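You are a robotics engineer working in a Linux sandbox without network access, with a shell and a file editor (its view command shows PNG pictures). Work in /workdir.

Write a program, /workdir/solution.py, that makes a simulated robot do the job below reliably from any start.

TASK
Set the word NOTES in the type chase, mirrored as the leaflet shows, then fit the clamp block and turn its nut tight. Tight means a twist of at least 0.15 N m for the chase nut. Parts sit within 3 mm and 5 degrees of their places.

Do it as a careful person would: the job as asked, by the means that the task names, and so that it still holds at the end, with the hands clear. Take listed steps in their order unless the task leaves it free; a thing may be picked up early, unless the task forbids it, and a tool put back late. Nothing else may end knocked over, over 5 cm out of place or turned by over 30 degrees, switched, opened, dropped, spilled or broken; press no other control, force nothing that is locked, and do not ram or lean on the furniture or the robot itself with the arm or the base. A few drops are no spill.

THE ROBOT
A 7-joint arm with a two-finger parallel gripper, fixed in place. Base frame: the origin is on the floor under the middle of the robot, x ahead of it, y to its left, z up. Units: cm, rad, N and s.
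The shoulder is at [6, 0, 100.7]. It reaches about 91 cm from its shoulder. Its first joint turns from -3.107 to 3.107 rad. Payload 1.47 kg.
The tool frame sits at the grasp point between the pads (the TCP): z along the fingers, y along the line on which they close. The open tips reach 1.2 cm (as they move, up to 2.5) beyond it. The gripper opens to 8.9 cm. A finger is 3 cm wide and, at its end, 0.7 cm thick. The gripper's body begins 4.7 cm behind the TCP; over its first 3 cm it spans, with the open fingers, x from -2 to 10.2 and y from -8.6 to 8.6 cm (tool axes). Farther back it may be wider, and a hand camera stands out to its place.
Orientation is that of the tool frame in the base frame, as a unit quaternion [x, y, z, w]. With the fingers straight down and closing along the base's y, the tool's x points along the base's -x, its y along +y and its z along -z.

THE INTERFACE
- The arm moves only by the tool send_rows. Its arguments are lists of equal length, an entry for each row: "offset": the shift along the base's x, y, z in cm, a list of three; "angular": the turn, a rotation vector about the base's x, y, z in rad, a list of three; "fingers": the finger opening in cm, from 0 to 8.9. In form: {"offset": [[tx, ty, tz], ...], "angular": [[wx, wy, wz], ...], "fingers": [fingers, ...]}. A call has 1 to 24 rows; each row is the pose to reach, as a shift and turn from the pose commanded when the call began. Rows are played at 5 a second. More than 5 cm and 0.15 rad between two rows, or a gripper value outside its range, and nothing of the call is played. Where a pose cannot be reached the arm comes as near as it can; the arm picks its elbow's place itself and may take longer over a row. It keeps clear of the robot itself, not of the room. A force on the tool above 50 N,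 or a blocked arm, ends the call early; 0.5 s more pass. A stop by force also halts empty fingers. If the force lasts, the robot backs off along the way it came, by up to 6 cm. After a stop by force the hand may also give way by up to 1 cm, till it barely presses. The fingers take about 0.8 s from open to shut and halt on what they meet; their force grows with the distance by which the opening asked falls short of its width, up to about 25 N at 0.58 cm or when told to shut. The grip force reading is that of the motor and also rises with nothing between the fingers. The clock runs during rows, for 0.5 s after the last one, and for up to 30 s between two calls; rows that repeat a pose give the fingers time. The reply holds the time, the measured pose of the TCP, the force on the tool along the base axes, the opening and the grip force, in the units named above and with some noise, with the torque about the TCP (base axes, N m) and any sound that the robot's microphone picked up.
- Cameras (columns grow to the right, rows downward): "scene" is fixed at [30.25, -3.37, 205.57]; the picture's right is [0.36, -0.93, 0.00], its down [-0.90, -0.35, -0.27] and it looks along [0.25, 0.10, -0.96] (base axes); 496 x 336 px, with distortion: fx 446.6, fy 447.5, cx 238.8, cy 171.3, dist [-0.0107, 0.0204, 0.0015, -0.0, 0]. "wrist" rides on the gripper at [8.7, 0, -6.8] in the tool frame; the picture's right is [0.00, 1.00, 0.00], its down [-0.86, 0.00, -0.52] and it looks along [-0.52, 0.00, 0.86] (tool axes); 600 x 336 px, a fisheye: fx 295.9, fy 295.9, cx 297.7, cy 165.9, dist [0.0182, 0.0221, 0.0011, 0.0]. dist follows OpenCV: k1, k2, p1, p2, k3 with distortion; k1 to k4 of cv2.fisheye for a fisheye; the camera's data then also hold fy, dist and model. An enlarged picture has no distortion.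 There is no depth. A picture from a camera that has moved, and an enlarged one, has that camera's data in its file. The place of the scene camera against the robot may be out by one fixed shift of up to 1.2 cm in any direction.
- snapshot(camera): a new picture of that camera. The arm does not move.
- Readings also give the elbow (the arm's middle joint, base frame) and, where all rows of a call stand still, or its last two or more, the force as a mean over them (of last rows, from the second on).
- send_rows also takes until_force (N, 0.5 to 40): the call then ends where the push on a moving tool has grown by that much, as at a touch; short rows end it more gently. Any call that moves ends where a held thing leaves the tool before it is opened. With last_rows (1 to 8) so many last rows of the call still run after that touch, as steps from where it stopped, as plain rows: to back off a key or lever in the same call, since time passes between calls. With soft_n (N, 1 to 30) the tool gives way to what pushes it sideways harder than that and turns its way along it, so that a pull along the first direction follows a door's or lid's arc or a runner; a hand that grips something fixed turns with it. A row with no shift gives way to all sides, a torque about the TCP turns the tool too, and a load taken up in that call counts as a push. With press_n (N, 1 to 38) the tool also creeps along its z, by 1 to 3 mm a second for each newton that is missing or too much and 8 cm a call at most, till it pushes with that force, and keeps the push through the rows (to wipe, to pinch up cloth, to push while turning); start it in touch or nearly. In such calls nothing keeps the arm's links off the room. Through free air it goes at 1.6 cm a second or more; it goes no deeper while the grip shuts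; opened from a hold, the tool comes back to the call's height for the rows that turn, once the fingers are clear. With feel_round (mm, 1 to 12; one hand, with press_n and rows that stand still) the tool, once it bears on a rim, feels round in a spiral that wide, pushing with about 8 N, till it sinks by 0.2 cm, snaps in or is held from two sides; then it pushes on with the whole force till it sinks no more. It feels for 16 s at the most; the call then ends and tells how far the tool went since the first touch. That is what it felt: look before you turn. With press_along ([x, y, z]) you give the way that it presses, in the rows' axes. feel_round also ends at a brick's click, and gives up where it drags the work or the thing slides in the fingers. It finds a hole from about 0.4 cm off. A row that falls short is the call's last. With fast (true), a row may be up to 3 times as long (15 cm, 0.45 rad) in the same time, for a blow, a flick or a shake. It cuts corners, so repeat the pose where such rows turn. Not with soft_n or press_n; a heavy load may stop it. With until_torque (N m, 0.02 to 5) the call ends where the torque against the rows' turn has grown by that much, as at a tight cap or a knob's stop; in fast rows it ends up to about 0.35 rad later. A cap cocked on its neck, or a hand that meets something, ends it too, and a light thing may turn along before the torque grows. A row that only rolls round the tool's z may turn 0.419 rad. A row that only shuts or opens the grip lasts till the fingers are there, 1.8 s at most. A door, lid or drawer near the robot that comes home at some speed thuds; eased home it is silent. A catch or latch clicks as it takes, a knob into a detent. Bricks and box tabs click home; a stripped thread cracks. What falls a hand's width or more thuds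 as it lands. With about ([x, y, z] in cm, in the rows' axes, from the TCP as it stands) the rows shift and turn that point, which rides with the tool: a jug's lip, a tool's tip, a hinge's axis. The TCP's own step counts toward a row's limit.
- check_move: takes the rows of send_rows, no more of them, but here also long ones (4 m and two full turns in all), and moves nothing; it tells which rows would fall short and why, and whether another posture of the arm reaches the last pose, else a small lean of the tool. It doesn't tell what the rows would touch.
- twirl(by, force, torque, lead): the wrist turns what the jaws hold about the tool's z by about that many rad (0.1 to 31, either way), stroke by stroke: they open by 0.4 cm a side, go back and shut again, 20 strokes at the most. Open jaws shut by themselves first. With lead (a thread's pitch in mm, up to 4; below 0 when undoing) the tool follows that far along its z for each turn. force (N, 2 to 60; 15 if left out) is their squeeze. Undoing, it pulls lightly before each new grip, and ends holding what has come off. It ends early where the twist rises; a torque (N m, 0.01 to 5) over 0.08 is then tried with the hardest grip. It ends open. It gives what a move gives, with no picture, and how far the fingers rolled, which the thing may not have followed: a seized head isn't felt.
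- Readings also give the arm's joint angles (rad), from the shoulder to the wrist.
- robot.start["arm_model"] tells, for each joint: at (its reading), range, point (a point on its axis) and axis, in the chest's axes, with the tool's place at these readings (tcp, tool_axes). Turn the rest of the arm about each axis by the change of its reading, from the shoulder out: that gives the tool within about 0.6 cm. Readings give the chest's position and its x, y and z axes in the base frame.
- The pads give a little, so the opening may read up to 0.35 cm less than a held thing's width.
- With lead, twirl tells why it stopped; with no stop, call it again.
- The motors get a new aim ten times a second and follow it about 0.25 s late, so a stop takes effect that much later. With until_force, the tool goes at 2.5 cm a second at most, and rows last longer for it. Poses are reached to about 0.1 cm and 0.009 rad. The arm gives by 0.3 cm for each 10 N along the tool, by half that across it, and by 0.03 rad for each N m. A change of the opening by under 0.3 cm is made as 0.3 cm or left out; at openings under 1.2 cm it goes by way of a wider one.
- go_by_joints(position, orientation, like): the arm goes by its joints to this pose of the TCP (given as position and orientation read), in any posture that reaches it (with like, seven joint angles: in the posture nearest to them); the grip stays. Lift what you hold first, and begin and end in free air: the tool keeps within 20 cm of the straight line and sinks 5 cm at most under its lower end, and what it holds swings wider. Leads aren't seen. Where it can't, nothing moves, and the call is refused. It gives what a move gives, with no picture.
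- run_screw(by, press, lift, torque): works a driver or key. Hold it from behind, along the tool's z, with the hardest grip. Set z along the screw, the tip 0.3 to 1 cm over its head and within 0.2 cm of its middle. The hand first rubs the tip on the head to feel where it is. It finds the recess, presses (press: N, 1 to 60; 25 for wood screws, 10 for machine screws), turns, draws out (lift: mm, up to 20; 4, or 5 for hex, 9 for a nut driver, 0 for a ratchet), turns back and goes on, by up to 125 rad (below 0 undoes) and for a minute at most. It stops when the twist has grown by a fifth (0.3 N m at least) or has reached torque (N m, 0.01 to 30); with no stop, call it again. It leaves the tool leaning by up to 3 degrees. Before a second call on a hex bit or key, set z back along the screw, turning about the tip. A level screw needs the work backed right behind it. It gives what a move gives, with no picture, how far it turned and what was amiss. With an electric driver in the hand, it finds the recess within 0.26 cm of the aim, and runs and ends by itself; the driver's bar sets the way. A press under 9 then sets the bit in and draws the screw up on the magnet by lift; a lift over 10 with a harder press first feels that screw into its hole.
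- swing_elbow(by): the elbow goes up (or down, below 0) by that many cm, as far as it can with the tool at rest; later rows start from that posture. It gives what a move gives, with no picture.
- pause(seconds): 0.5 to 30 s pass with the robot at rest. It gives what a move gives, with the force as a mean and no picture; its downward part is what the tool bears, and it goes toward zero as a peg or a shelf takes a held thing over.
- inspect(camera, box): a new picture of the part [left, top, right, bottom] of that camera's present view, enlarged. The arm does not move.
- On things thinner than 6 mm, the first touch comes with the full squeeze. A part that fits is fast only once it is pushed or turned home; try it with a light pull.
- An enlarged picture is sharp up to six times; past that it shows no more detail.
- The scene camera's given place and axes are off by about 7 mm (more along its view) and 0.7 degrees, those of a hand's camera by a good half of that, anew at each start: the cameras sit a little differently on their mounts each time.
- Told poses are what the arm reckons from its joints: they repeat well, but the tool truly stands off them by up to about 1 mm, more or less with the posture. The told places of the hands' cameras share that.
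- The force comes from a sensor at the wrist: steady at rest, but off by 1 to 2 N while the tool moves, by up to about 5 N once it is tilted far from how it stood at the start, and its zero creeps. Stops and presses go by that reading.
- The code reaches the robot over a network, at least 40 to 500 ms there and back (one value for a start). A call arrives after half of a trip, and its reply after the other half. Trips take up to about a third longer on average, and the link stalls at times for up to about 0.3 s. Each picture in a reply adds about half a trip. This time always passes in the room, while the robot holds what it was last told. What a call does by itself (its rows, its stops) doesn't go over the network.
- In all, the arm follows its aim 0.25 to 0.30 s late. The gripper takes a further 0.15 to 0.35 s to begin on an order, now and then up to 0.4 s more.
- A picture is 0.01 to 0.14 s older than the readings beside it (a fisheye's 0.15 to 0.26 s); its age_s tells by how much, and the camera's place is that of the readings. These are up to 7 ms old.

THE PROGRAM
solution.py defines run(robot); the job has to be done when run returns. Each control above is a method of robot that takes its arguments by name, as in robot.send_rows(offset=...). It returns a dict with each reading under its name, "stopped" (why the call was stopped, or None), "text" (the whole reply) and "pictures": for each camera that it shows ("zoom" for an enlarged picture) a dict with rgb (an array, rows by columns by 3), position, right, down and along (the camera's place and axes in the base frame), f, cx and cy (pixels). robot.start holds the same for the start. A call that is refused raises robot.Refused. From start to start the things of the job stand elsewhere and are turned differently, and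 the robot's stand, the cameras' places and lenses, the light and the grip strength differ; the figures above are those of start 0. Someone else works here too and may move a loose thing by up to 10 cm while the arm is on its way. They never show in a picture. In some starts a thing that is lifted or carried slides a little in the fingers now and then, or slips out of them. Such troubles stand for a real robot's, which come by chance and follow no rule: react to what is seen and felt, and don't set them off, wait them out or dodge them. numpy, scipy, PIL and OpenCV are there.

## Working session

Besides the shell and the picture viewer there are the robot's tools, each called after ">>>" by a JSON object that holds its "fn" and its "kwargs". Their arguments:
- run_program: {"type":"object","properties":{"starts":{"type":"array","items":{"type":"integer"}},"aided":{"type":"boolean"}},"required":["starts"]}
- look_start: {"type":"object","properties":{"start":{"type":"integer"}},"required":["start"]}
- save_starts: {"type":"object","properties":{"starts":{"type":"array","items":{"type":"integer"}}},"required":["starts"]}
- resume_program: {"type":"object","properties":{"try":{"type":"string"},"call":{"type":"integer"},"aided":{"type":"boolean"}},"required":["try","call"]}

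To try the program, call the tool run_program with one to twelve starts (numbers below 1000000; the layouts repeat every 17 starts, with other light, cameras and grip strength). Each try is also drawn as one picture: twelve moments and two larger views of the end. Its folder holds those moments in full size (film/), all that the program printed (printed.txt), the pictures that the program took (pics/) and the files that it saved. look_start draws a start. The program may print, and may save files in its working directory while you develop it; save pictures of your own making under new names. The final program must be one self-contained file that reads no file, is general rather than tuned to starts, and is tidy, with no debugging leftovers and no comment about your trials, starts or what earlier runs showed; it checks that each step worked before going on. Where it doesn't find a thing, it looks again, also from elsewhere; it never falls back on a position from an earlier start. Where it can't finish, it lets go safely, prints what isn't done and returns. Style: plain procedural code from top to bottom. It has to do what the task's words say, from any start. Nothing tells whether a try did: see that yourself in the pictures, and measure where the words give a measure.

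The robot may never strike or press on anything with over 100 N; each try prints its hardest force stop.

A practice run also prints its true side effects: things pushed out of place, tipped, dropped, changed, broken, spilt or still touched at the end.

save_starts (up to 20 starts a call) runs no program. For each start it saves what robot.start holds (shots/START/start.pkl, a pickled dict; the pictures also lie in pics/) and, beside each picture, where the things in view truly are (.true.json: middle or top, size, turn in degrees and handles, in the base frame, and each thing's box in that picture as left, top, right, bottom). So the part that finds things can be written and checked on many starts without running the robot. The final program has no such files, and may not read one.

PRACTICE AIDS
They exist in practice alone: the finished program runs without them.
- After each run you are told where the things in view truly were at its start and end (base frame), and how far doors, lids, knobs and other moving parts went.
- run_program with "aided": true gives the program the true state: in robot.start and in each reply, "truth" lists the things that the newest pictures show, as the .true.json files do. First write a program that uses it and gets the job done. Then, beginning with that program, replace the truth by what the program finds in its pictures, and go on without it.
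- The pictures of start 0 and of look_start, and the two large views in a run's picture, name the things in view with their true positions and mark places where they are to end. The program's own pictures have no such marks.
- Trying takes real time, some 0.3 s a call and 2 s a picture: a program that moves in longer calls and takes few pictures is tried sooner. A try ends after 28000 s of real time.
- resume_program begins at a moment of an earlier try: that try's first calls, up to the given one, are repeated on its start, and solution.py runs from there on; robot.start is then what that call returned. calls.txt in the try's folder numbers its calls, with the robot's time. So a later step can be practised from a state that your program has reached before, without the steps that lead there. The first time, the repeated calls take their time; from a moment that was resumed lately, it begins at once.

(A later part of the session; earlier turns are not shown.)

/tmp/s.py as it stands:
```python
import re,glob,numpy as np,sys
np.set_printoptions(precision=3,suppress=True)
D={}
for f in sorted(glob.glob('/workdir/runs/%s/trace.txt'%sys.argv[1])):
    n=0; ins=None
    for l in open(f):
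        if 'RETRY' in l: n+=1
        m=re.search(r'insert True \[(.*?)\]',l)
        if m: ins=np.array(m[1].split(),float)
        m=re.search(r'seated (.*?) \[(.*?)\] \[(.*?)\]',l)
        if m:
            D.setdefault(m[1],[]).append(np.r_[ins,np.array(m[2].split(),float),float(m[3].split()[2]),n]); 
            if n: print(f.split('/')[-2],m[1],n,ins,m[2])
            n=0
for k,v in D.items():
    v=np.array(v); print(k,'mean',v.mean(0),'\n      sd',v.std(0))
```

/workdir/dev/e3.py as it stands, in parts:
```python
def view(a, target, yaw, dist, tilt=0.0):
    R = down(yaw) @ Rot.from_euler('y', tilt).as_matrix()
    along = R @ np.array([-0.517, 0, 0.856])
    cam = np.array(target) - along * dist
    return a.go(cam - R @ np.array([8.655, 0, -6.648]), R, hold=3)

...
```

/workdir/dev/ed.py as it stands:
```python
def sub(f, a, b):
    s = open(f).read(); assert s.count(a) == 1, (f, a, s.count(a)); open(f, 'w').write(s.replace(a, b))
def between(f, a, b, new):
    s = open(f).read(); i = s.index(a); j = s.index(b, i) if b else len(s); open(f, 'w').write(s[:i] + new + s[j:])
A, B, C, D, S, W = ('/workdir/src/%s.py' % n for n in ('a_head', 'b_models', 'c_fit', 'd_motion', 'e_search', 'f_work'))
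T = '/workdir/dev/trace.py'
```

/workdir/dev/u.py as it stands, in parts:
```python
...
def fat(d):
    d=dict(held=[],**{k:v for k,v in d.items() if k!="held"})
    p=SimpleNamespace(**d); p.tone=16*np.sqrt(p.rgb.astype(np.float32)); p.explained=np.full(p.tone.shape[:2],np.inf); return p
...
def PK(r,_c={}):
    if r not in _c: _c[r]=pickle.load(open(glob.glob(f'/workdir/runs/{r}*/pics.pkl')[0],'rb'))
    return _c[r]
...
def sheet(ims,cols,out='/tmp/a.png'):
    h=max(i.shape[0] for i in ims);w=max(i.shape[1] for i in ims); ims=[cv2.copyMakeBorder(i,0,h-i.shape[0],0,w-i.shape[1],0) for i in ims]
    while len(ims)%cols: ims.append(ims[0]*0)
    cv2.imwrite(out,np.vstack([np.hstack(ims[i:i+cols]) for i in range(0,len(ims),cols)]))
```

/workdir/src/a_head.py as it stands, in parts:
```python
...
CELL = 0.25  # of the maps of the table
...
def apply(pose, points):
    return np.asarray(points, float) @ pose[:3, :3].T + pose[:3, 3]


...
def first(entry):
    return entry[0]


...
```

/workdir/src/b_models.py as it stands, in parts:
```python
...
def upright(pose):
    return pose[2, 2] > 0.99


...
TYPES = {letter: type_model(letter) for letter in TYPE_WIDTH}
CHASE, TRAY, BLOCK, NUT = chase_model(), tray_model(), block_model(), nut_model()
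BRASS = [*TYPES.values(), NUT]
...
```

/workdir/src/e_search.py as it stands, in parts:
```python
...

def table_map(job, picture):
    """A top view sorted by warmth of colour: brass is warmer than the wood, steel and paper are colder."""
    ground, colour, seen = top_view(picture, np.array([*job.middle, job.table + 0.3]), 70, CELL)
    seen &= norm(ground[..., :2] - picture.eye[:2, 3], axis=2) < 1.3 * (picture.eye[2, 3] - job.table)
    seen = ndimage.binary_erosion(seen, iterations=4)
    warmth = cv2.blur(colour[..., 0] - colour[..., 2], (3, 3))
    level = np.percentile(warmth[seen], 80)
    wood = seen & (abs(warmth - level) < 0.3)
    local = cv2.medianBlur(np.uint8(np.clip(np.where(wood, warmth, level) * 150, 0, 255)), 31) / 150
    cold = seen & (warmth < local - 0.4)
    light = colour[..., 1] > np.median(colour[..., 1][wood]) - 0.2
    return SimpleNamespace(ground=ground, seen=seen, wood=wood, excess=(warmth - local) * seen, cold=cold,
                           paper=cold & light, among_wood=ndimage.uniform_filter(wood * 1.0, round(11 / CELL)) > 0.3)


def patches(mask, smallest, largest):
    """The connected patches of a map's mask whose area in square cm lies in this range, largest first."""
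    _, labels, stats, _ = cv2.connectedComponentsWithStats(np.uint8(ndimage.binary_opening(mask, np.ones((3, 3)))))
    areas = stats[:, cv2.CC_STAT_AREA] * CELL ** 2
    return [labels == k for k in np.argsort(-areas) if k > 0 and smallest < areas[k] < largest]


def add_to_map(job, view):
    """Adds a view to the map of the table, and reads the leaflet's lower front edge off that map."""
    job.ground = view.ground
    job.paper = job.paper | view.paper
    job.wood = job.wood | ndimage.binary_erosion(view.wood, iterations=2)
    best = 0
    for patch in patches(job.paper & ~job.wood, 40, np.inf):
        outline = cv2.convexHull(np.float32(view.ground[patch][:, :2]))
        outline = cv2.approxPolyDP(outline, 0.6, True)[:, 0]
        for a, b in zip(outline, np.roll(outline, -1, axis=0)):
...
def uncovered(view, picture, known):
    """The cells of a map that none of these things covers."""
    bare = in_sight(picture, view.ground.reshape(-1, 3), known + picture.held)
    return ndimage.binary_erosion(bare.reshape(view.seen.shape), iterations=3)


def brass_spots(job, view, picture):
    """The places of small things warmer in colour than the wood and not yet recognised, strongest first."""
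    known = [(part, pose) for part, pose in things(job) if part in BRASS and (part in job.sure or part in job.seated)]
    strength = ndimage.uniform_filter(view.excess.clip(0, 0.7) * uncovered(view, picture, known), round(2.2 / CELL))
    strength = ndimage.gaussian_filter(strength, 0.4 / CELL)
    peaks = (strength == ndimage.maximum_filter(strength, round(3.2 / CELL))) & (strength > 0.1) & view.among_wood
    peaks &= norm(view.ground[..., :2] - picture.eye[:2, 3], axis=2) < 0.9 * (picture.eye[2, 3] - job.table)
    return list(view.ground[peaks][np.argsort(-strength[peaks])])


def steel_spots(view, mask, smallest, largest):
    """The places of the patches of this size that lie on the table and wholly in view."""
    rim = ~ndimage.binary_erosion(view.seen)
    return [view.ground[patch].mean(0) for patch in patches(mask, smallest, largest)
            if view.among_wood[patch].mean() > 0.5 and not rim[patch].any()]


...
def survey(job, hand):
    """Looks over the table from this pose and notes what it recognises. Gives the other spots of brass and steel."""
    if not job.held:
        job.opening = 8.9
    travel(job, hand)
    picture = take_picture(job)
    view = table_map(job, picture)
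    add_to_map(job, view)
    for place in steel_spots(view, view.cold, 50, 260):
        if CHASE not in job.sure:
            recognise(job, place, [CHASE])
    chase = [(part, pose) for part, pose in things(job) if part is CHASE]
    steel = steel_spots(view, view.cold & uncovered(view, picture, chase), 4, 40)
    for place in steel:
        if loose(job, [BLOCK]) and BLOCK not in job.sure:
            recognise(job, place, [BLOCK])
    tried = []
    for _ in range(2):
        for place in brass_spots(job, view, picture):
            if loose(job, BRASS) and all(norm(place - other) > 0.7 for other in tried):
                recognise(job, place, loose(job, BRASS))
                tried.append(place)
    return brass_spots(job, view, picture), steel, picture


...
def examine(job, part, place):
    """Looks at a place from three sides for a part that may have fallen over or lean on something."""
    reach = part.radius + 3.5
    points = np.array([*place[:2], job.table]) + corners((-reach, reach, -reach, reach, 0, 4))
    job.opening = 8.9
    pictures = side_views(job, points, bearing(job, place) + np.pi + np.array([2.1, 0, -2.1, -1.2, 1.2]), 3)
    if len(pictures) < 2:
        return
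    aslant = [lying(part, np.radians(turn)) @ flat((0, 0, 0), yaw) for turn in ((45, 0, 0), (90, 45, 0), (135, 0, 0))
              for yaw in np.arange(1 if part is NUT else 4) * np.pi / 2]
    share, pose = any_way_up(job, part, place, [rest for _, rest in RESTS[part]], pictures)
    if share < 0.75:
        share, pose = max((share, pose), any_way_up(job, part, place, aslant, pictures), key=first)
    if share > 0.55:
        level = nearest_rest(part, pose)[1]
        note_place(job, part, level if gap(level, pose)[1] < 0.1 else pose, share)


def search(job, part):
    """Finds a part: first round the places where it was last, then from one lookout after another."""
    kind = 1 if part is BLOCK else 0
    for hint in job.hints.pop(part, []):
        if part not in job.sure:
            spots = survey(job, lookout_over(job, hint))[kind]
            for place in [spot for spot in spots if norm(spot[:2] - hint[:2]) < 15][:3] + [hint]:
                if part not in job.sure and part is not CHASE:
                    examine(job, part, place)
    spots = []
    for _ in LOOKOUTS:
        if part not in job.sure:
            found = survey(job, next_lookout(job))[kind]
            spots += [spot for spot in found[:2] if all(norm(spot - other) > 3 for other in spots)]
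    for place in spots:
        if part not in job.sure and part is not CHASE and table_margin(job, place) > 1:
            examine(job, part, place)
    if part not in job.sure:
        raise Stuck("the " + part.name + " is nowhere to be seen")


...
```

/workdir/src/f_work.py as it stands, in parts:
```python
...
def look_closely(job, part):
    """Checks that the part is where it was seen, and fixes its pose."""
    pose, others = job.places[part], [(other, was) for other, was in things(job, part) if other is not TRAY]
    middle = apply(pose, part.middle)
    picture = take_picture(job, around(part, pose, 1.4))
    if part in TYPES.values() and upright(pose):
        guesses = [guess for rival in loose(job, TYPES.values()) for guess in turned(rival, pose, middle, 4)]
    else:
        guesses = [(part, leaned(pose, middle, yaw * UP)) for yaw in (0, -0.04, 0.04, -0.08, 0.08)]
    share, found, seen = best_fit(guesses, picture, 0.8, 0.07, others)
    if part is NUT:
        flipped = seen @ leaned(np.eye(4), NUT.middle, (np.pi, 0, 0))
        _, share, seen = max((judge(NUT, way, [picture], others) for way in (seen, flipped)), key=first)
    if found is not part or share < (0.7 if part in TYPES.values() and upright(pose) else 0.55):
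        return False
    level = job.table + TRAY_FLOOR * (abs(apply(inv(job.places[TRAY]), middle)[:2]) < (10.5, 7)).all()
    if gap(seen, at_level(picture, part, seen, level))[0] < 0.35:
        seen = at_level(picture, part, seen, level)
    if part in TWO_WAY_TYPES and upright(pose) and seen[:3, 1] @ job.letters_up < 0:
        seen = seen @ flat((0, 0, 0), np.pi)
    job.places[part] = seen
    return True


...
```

```bash
cd /workdir && cat dev/v1.py dev/v3.py; awk '$1>600 && $1<712' runs/031_start51/trace.txt | tr -s ' ' | cut -c1-200
```

```text
exec(open('/workdir/dev/u.py').read())
# usage: v1.py out cols width run:idx ...
out,cols,w=sys.argv[1],int(sys.argv[2]),int(sys.argv[3])
ims=[];C={}
for a in sys.argv[4:]:
    r,i=a.split(':')
    if r not in C: C[r]=pickle.load(open(glob.glob(f'/workdir/runs/{r}*/pics.pkl')[0],'rb'))
    im=C[r][int(i)]['rgb'][:,:,::-1]
    k=w/max(im.shape[1],im.shape[0]*1.3)
    im=cv2.resize(im,None,fx=k,fy=k,interpolation=cv2.INTER_AREA)
    c=np.zeros((int(w/1.3)+2,w+2,3),'u1'); c[:im.shape[0],:im.shape[1]]=im
    cv2.putText(c,a,(4,14),0,.45,(0,255,0),1); ims.append(c)
while len(ims)%cols: ims.append(ims[0]*0)
cv2.imwrite(out,np.vstack([np.hstack(ims[i:i+cols]) for i in range(0,len(ims),cols)]))
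# usage: v3.py run cols height idx...   overlays of believed poses
exec(open('/workdir/dev/u.py').read())
NAMES={p.name:p for p in [*BRASS,BLOCK,CHASE]}
P=PK(sys.argv[1]); ims=[]; h=int(sys.argv[3])
for i in map(int,sys.argv[4:]):
    p=fat(P[i]); it=[(NAMES[n],q) for n,q in P[i]['heldname']+P[i]['things'] if n in NAMES]
    k=h/p.rgb.shape[0]; im=cv2.resize((255*(p.rgb[:,:,::-1]/255.)**.6).astype('u1'),None,fx=k,fy=k,interpolation=cv2.INTER_AREA)
    for part,pose in it:
        for q in visible_edges(part,pose,p,[o for o in it if o[0] is not part])[1]: cv2.circle(im,tuple(np.round(((q+.5)*k-.5)*8).astype(int)),5,(0,0,255),-1,shift=3)
    cv2.putText(im,str(i),(4,14),0,.45,(0,255,0),1); ims.append(im)
sheet(ims,int(sys.argv[2]))
 602.2 SLIP stopped in row 19: the held thing left the tool; the commanded pose is now the measured one 0.0 dict_values([[array([ 70.69, -12.98, 81.05])]])
 608.6 joints [-0.365, -0.009, 0.159, 2.543, -0.045, -0.054, 0.04]
 610.4 best_fit p83 nut 0.97 [ 68.31 -15.42 73.95] [-0. 0. 0.]
 620.9 ELBOW [-0.602, 0.827, 0.661, 1.288, -0.51, 1.189, -1.819] [27.89, -11.19, 117.49] -> [-0.396, 0.75, 0.33, 1.295, -0.244, 1.134, -1.95] [28.41, -7.48, 118.8] [0.1 0. ]
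 629.9 ANYWAY [84, 85, 86] clamp block [ 70.69 -12.98 81.05] 0.58 mid [ 66.57 -14.03 74.79] up [-0.03 -1. -0.07] z [ 1. 0.02 -0.07]
 629.9 ANYWAY [84, 85, 86] clamp block [ 70.69 -12.98 81.05] 0.31 mid [ 65.55 -14.35 78.99] up [-0.79 -0.07 -0.61] z [ 0.01 0.79 -0.61]
 664.3 best_fit p87 clamp block 0.56 [ 65.24 -15.68 75.31] [-69.7 68.7 -68.7]
 684.0 pick clamp block False 4.03
 689.1 joints [-0.421, -0.009, 0.201, 2.546, -0.016, -0.056, 0.019]
 690.6 best_fit p89 clamp block 0.48 [ 66.31 -18.97 73.66] [ 0. -0. -87.6]
 690.6 best_fit p90 nut 0.97 [ 68.28 -15.41 73.95] [ 0. -0. -0.]
 702.1 ELBOW [-0.745, 0.768, 0.648, 1.382, -0.478, 1.15, -1.817] [25.28, -13.51, 118.91] -> [-0.482, 0.677, 0.255, 1.401, -0.18, 1.087, -1.976] [26.4, -9.22, 120.41] [0.04 0. ]
 711.0 ANYWAY [91, 92, 93] clamp block [ 67.11 -20.3 74.28] 0.91 mid [ 66.78 -20.05 74.79] up [ 0.01 1. -0.01] z [ 1. 0.02 -0.01]
```

```bash
cd /workdir && python3 dev/v3.py 031_start51 3 330 82 84 85 86 87 88
```

```text
(no output)
```

View /tmp/a.png

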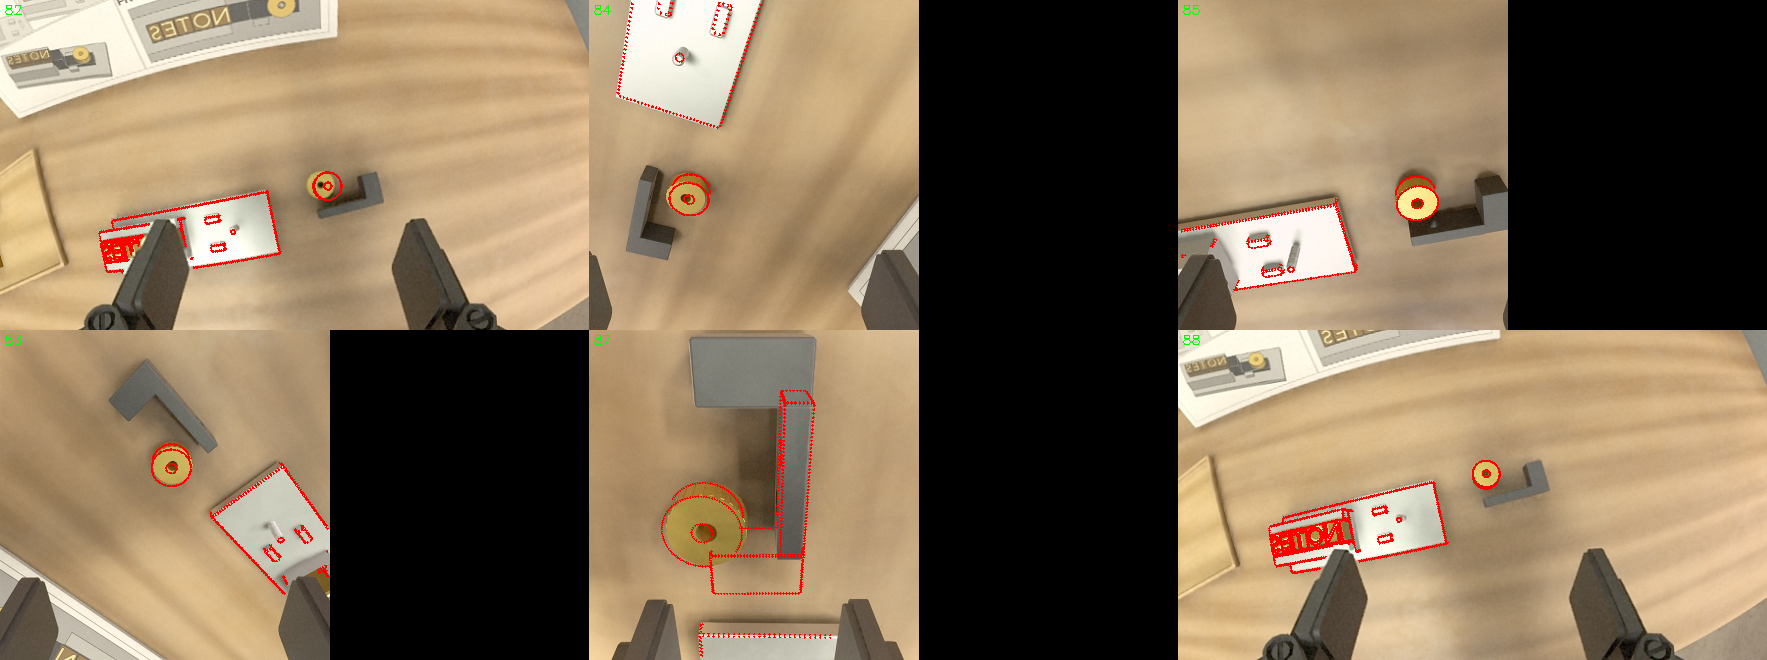

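```bash
cd /workdir && cat > /tmp/t3.py <<'EOF'
exec(open('/workdir/dev/u.py').read())
NAMES={p.name:p for p in [*BRASS,BLOCK,CHASE,TRAY]}
ims=[]
for r,i in (('031_start51',82),('031_start51',88),('031_start42',60)):
    d=PK(r)[i]; p=fat(d)
    job=SimpleNamespace(places={NAMES[n]:q for n,q in d['things']},seated={},table=d['table'],middle=np.array([65,10.]))
    v=table_map(job,p); ch=[(CHASE,job.places[CHASE])]
    m=v.cold&uncovered(v,p,ch)
    print([(v.ground[x].mean(0).round(1),x.sum()*CELL**2,v.among_wood[x].mean().round(2)) for x in patches(m,0.5,100)]); print(steel_spots(v,m,4,40))
    im=np.uint8(np.dstack([m*255,np.clip(v.excess*200+128,0,255),v.seen*100]))
    ims.append(im[100:400,150:450][::-1]); ims.append(cv2.resize(p.rgb[:,:,::-1],(536,300)))
sheet(ims,2)
EOF
python3 /tmp/t3.py
python3 - <<'EOF'
import glob,re
D={}
for f in sorted(glob.glob('/workdir/runs/0[23][0-9]_*/trace.txt')):
    if f.split('/')[-2][:3]<'029': continue
    last=None
    for l in open(f):
        m=re.search(r'best_fit p\d+ (.*?) (\d\.\d\d) ',l)
        if m: last=m[2]
        m=re.search(r'pick (.*?) (True|False)',l)
        if m: D.setdefault((m[1][:4],m[2]),[]).append(last)
for k,v in D.items(): print(k,sorted(v)[:14],len(v))
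EOF
```

```text
[(array([ 66.8, -20.3,  74.3]), np.float64(4.0625), np.float64(1.0))]
[array([ 66.773, -20.335,  74.284])]
[(array([ 67. , -20.3,  74.3]), np.float64(4.6875), np.float64(1.0))]
[array([ 67.017, -20.287,  74.284])]
[]
[]
('type', 'True') ['0.79', '0.86', '0.88', '0.91', '0.92', '0.92', '0.92', '0.92', '0.93', '0.93', '0.93', '0.93', '0.94', '0.94'] 123
('clam', 'True') ['0.89', '0.90', '0.91', '0.92', '0.93', '0.93', '0.93', '0.93', '0.94', '0.94', '0.94', '0.95', '0.95', '0.95'] 25
('nut', 'True') ['0.86', '0.86', '0.86', '0.86', '0.86', '0.86', '0.87', '0.87', '0.87', '0.87', '0.87', '0.87', '0.87', '0.88'] 44
('clam', 'False') ['0.08', '0.12', '0.16', '0.56'] 4
('nut', 'False') ['0.36'] 1
('type', 'False') ['0.11', '0.17', '0.17', '0.92', '0.96'] 5
```

View /tmp/a.png

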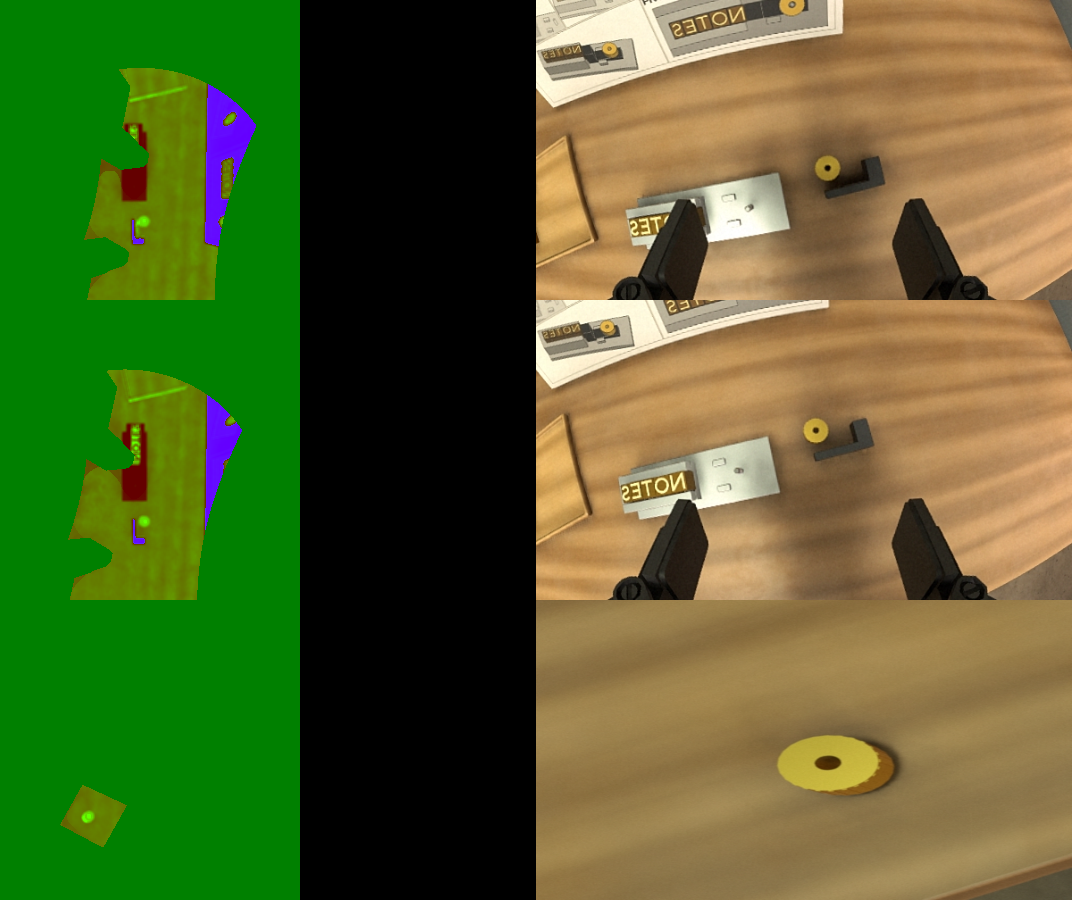

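```bash
cd /workdir && grep -n "clamp block" runs/031_start42/trace.txt | tr -s ' ' | cut -c1-150 | head -20
```

```text
7: 22.4 best_fit p5 clamp block 0.89 [ 72.1 -30.92 73.88] [ -0. -0. -46.]
67: 266.2 best_fit p38 clamp block 0.48 [ 47.02 -29.67 73.64] [ 0. -0. -81.1]
99: 361.4 best_fit p54 clamp block 0.60 [ 45.16 -19.86 74.18] [-0. -0. 99.3]
102: 375.6 best_fit p56 clamp block 0.12 [ 44.52 -19.21 74.63] [-0. -0. 99.7]
103: 375.6 pick clamp block False 3.96
105: 381.6 best_fit p58 clamp block 0.45 [46.87 1.8 73.56] [ 0. 0. 84.7]
106: 381.6 best_fit p59 clamp block 0.49 [ 47.01 -35.99 73.64] [ 0. -0. -79.3]
109: 402.4 ANYWAY [61, 62, 63] clamp block [ 46.37 -34.97 74.27] 0.26 mid [ 47.03 -35.03 76.25] up [ 1. 0.02 -0.07] z [ 0. -1. -0.07]
110: 402.4 ANYWAY [61, 62, 63] clamp block [ 46.37 -34.97 74.27] 0.27 mid [ 45.39 -31.83 77.63] up [-0.63 -0.02 -0.77] z [ 0.43 -0.47 -0.77]
112: 451.7 ANYWAY [64, 65, 66] clamp block [ 45.53 -22.13 75.67] 0.31 mid [ 45.87 -23.2 76.3 ] up [ 0.78 0. -0.63] z [-0.13 0.77 -0.63]
113: 451.7 ANYWAY [64, 65, 66] clamp block [ 45.53 -22.13 75.67] 0.28 mid [ 46.28 -23.72 75.53] up [ 0.54 -0.84 -0.12] z [-0.99 -0.01 -0.12]
116: 489.4 best_fit p68 clamp block 0.46 [46.03 42.16 74.26] [ 0. -0. -121.9]
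120: 500.5 best_fit p71 clamp block 0.86 [ 72.2 -30.81 73.99] [ -0. -0. -46.2]
122: 500.5 GRIP clamp block lean 0.01 roll 0.00 2.98
124: 514.7 best_fit p73 clamp block 0.89 [ 72.2 -30.88 73.84] [ -0. -0. -46.1]
125: 514.7 GRIP clamp block lean 0.01 roll 0.00 2.98
126: 523.5 pick clamp block True 1.91
133: 544.8 seat p76 clamp block [0.89] [-0.11 -0.02 -0. ] [-0. 0. -0.5]
134: 544.8 seated clamp block [-0.11 -0.02 -0. ] [-0. 0. -0.5]
153: 754.1 seat p83 clamp block [0.81] [-0.23 0. -0. ] [ 0. 0. -0.1]
```

```bash
cd /workdir && python3 dev/v1.py /tmp/a.png 3 500 031_start42:53 031_start42:54 031_start42:57 031_start42:59 031_start42:37 031_start42:67; sed -n 60,101p runs/031_start42/trace.txt | tr -s ' ' | cut -c1-140 | grep -v " seat p\|chase p\|hand p"
```

```text
 223.9 ANYWAY [32, 33, 34] type T [70.78 -2.92 77.48] 0.90 mid [70.75 -2.98 77.22] up [-0. -0. 1.] z [ 0. -0. 1.]
 223.9 seated type T [ 0.06 -0.03 -0.27] [-0. -0. 0.3]
 253.1 JOINTS FAILED [0.316, 0.227, -0.412, 1.923, 0.105, 1.009, 1.997] [57.89 -3.51 91.91] [-86.4 157.8 -0.2] [ 31.05 -21.87 105.14] [148.8
 258.5 ELBOW [0.093, -1.288, -0.564, 2.768, -0.948, 1.075, 0.705] [-20.49, -5.3, 113.09] -> [-0.293, -1.122, -0.354, 2.815, -0.578, 0.81, 0.
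 258.5 best_fit p36 nut 0.98 [ 54.14 -14.55 74.02] [-0. 0. 0.]
 263.7 ELBOW [-0.291, -1.124, -0.356, 2.815, -0.579, 0.81, 0.426] [-17.79, 5.21, 117.8] -> [-0.291, -1.124, -0.356, 2.815, -0.579, 0.81, 0.4
 265.1 joints [-0.12, -1.059, 0.005, 2.843, 0.0, 0.698, 0.0]
 266.2 best_fit p38 clamp block 0.48 [ 47.02 -29.67 73.64] [ 0. -0. -81.1]
 266.2 best_fit p39 type N 0.91 [73.83 12.88 74.27] [ -0. -0. -95.7]
 266.2 best_fit p40 type O 0.88 [69.75 15.44 74.38] [ -0. 0. -95.6]
 277.2 joints [0.178, 0.213, 0.051, 1.915, -0.017, 1.018, -1.234]
 281.0 best_fit p41 type O 0.98 [69.73 15.62 74.35] [ 0. 0. -95.7]
 288.9 pick type O True 1.87
 304.5 insert True [-0.06 -0.01 0.02]
 308.0 seated type O [-0.09 -0.02 0. ] [0. 0. 0.6]
 312.3 best_fit p45 type N 0.92 [73.73 12.98 74.33] [ 0. 0. -96.3]
 320.0 pick type N True 1.87
 335.7 insert True [-0.07 -0.01 0.06]
 339.2 seated type N [-0.06 -0.03 -0. ] [-0. 0. -0.]
 345.5 best_fit p49 chase 0.85 [70.75 -6.98 73.97] [ 0. -0. -90.1]
 345.5 best_fit p50 chase 0.77 [70.76 -6.97 73.97] [ 0. -0. -90.1]
 345.5 chase [70.75 -6.97 73.97] [ -0. 0. -90.1] cal [ 0.04 -0.36 0.13] [0.2 0. 0.2]
 355.5 all there []
 360.4 joints [0.48, -1.061, 0.005, 2.841, 0.003, 0.702, -0.007]
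 361.4 best_fit p54 clamp block 0.60 [ 45.16 -19.86 74.18] [-0. -0. 99.3]
 361.4 best_fit p55 type M 0.94 [70.06 20.45 74.57] [ -0. 0. -95.4]
 371.2 joints [-0.459, 0.208, -0.035, 1.923, 0.009, 1.007, 0.913]
```

View /tmp/a.png

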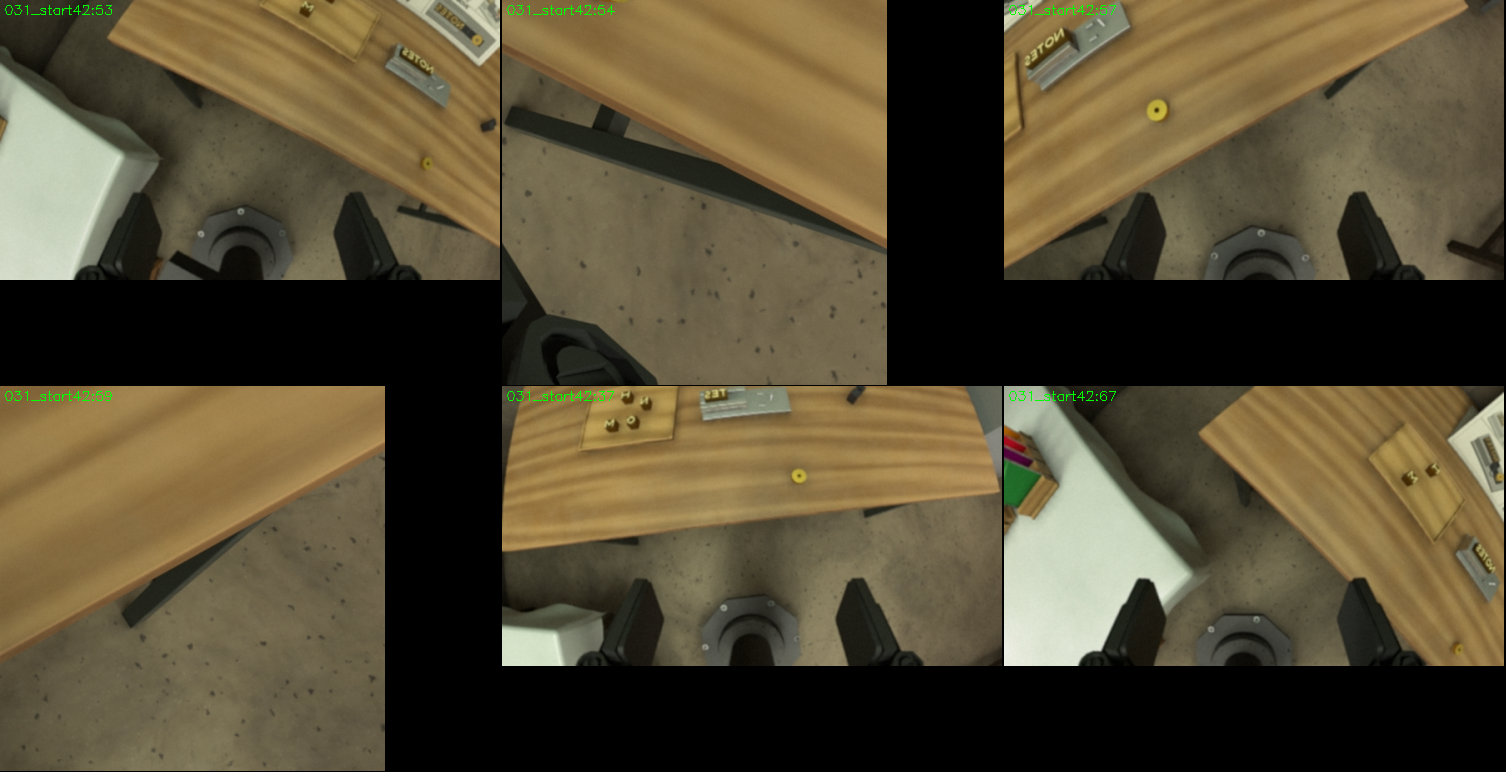

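```bash
cd /workdir && cat > /tmp/e.py <<'EOF'
exec(open('/workdir/dev/ed.py').read())
sub(S, '''    return SimpleNamespace(ground=ground, seen=seen, wood=wood, excess=(warmth - local) * seen, cold=cold,
                           paper=cold & light, among_wood=ndimage.uniform_filter(wood * 1.0, round(11 / CELL)) > 0.3)
''', '''    return SimpleNamespace(ground=ground, seen=seen, wood=wood, excess=(warmth - local) * seen, cold=cold,
                           paper=cold & light, on_table=table_top(wood))
''')
sub(S, '''def patches(mask, smallest, largest):
    """The connected patches of a map's mask whose area in square cm lies in this range, largest first."""
    _, labels, stats, _ = cv2.connectedComponentsWithStats(np.uint8(ndimage.binary_opening(mask, np.ones((3, 3)))))
    areas = stats[:, cv2.CC_STAT_AREA] * CELL ** 2
    return [labels == k for k in np.argsort(-areas) if k > 0 and smallest < areas[k] < largest]


''', '')
sub(S, '''def table_map(job, picture):''', '''def patches(mask, smallest, largest):
    """The connected patches of a map's mask whose area in square cm lies in this range, largest first."""
    _, labels, stats, _ = cv2.connectedComponentsWithStats(np.uint8(ndimage.binary_opening(mask, np.ones((3, 3)))))
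    areas = stats[:, cv2.CC_STAT_AREA] * CELL ** 2
    return [labels == k for k in np.argsort(-areas) if k > 0 and smallest < areas[k] < largest]


def table_top(wood):
    """The cells of a map that lie within the outline of the wood and have plenty of it round them."""
    top = np.zeros(wood.shape, np.uint8)
    for patch in patches(wood, 100, np.inf):
        cv2.fillConvexPoly(top, cv2.convexHull(cv2.findNonZero(np.uint8(patch))), 1)
    return (top > 0) & (ndimage.uniform_filter(wood * 1.0, round(11 / CELL)) > 0.3)


def table_map(job, picture):''')
sub(S, "(strength > 0.1) & view.among_wood", "(strength > 0.1) & view.on_table")
sub(S, "if view.among_wood[patch].mean() > 0.5 and", "if view.on_table[patch].mean() > 0.5 and")
sub(S, "uncovered(view, picture, chase), 4, 40)", "uncovered(view, picture, chase), 2.5, 40)")
sub(S, '''    if share > 0.55:
        level = nearest_rest''', '''    if share > 0.68:
        level = nearest_rest''')
sub(W, "if found is not part or share < (0.7 if part in TYPES.values() and upright(pose) else 0.55):", "if found is not part or share < 0.68:")
sub(S, '''    for hint in job.hints.pop(part, []):
''', '''    last_seen = [apply(job.places[part], part.middle)] if part in job.places else []
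    for hint in job.hints.pop(part, last_seen):
''')
EOF
python3 /tmp/e.py; cat > /tmp/t4.py <<'EOF'
exec(open('/workdir/dev/u.py').read())
NAMES={p.name:p for p in [*BRASS,BLOCK,CHASE,TRAY]}
from multiprocessing import Pool
def one(r):
    out=[]
    P=PK(r); fin={n:q for n,q in P[-1]['things']}
    for i,d in enumerate(P):
        if d['fisheye'] is None or i<3: continue
        p=fat(d)
        job=SimpleNamespace(places={NAMES[n]:q for n,q in d['things']},seated={},sure={},table=d['table'],middle=np.array([60,15.]))
        v=table_map(job,p); ch=[(CHASE,fin['chase'])]
        m=v.cold&uncovered(v,p,ch)
        f=lambda: ([tuple(x[:2].round().astype(int).tolist()) for x in steel_spots(v,v.cold,50,260)],[tuple(x[:2].round().astype(int).tolist()) for x in steel_spots(v,m,lo,40)],[tuple(x[:2].round().astype(int).tolist()) for x in brass_spots(job,v,p)])
        lo=2.5; new=f(); v.on_table=ndimage.uniform_filter(v.wood*1.0,round(11/CELL))>.3; lo=4; old=f()
        for k,a,b in zip(('chase','steel','brass'),old,new):
            if set(a)!=set(b): out.append('%s p%d %s lost %s gained %s'%(r,i,k,set(a)-set(b) or '',set(b)-set(a) or ''))
    return out
with Pool(2) as pool:
    for o in pool.map(one,[f.split('/')[-1] for f in sorted(glob.glob('/workdir/runs/03[01]*'))],1): print('\n'.join(o)) if o else 0
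EOF
python3 /tmp/t4.py; python3 /tmp/s.py '0[23][09]_*' | grep "^029\|^030"
```

```text
030_start7 p13 steel lost  gained {(47, 58)}
030_start7 p65 steel lost {(36, 33)} gained 
030_start7 p89 steel lost {(36, 29), (36, 41)} gained 
030_start7 p118 steel lost {(36, 50)} gained 
030_start7 p121 steel lost {(77, 58)} gained 
031_start38 p15 steel lost {(46, -24)} gained 
031_start42 p14 steel lost {(46, 6)} gained 
031_start42 p37 steel lost {(46, -29)} gained 
031_start42 p53 steel lost {(45, 33), (45, -22)} gained 
031_start42 p57 steel lost {(46, -35), (46, 1)} gained 
031_start42 p67 steel lost {(45, 42)} gained 
031_start42 p70 steel lost  gained {(67, 57)}
031_start43 p50 steel lost {(41, -35)} gained 
031_start47 p3 steel lost  gained {(47, 3)}
029_start28 type E 2 [ 0.03 -0.    0.15] -0.04  0.02 -0.  
030_start5 type E 2 [-0.01 -0.03  0.04] -0.03 -0.04 -0.  
030_start5 type T 2 [-0.02 -0.03  0.03] -0.06 -0.04  0.  
030_start6 type E 2 [ 0.19 -0.08  0.05]  0.11 -0.05  0.  
030_start6 type N 2 [-0.02 -0.06 -0.03] -0.02 -0.04 -0.01
030_start7 type S 2 [ 0.   -0.05 -0.1 ] -0.08 -0.06  0.  
030_start7 type O 2 [-0.05 -0.08  0.08] -0.05 -0.05 -0.  
030_start7 type N 2 [-0.06 -0.03  0.05] -0.06 -0.06 -0.  
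```

```bash
cd /workdir && awk '$1>320 && $1<480' runs/031_start51/trace.txt | tr -s ' ' | cut -c1-170 | grep -v "joints\|ELBOW"; python3 dev/v3.py 031_start51 4 330 54 55 56 57 60 61 62 63
```

```text
 323.5 PUT DOWN [54.35 11.38 80.01] lean 0.00 [0.264, 0.337, -0.033, 2.131, 0.021, 0.674, -0.014]
 323.5 GRIP type O lean 1.12 roll 0.00 2.97
 333.7 best_fit p54 type O 0.97 [55.49 10.45 74.91] [-59.6 -74.9 -59.6]
 333.7 GRIP type O lean 1.12 roll -0.00 2.97
 343.0 pick type O True 1.87
 343.0 SLID p55 [0.3 0.8 0.93 0.93 0.94] [-0.36 0.05 -0.61] [ -0.4 -17.1 0.2] 1.87
 343.0 CANNOT SEAT 0.75 0.0
 355.3 PUT DOWN [54.84 13.22 80.31] lean 0.83 [0.672, 0.572, -0.12, 1.88, -0.789, 1.155, 2.403]
 355.3 GRIP type O lean 1.12 roll 0.00 2.97
 359.8 best_fit p56 type O 0.95 [55.33 11.13 74.94] [-59.7 -74.9 -59.7]
 359.8 GRIP type O lean 1.12 roll -0.00 2.97
 368.6 pick type O True 1.87
 368.6 SLID p57 [0.25 0.81 0.96 0.6 0.91] [-0.24 0.01 -0.68] [ -0.1 -24.3 -0. ] 1.87
 368.6 CANNOT SEAT 0.88 0.0
 381.2 PUT DOWN [54.99 12.86 80.64] lean 0.69 [0.62, 0.501, -0.127, 1.936, -0.707, 1.044, 2.311]
 381.2 GRIP type O lean 1.12 roll 0.00 2.97
 385.9 best_fit p58 type O 0.94 [55.3 11.45 74.88] [-59.7 -74.9 -59.7]
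 385.9 GRIP type O lean 1.12 roll -0.00 2.97
 394.6 pick type O True 1.87
 394.6 SLID p59 [0.25 0.81 0.97 0.95 0.98] [-0.24 0.01 -0.68] [ 0.3 -24.8 0.3] 1.87
 394.6 CANNOT SEAT 0.88 0.0
 407.5 PUT DOWN [54.98 12.91 80.32] lean 0.69 [0.644, 0.511, -0.15, 1.934, -0.7, 1.037, 2.32]
 407.5 GRIP type O lean 1.12 roll 0.00 2.97
 412.2 best_fit p60 type O 0.96 [55.37 11.18 74.93] [-59.6 -75. -59.6]
 412.2 GRIP type O lean 1.12 roll -0.00 2.97
 421.0 pick type O True 1.87
 421.0 SLID p61 [0.25 0.83 0.93 0.97 0.97] [-0.21 -0.01 -0.61] [ -0. -20.8 -0.2] 1.87
 421.0 CANNOT SEAT 0.82 0.0
 433.6 PUT DOWN [54.92 13.12 80.26] lean 0.76 [0.691, 0.546, -0.173, 1.904, -0.721, 1.087, 2.34]
 433.6 GRIP type O lean 1.12 roll 0.00 2.97
 438.1 best_fit p62 type O 0.95 [55.37 11.11 74.92] [-59.9 -74.8 -59.9]
 438.1 GRIP type O lean 1.12 roll 0.00 2.97
 446.8 pick type O True 1.87
 446.8 hand p63 [0.27 0.86 0.96 0.99 0.95] [ 0.06 0.01 -0.12] [0.5 0.5 0.1] 1.87
 446.8 CANNOT SEAT 0.44 0.0
 465.7 PUT DOWN [54.84 13.34 80.07] lean 0.44 [0.461, 0.424, -0.044, 2.014, -0.562, 0.866, -0.974]
 474.8 best_fit p64 type O 0.98 [55.36 11.46 73.95] [ -0. -0. -76.8]
```

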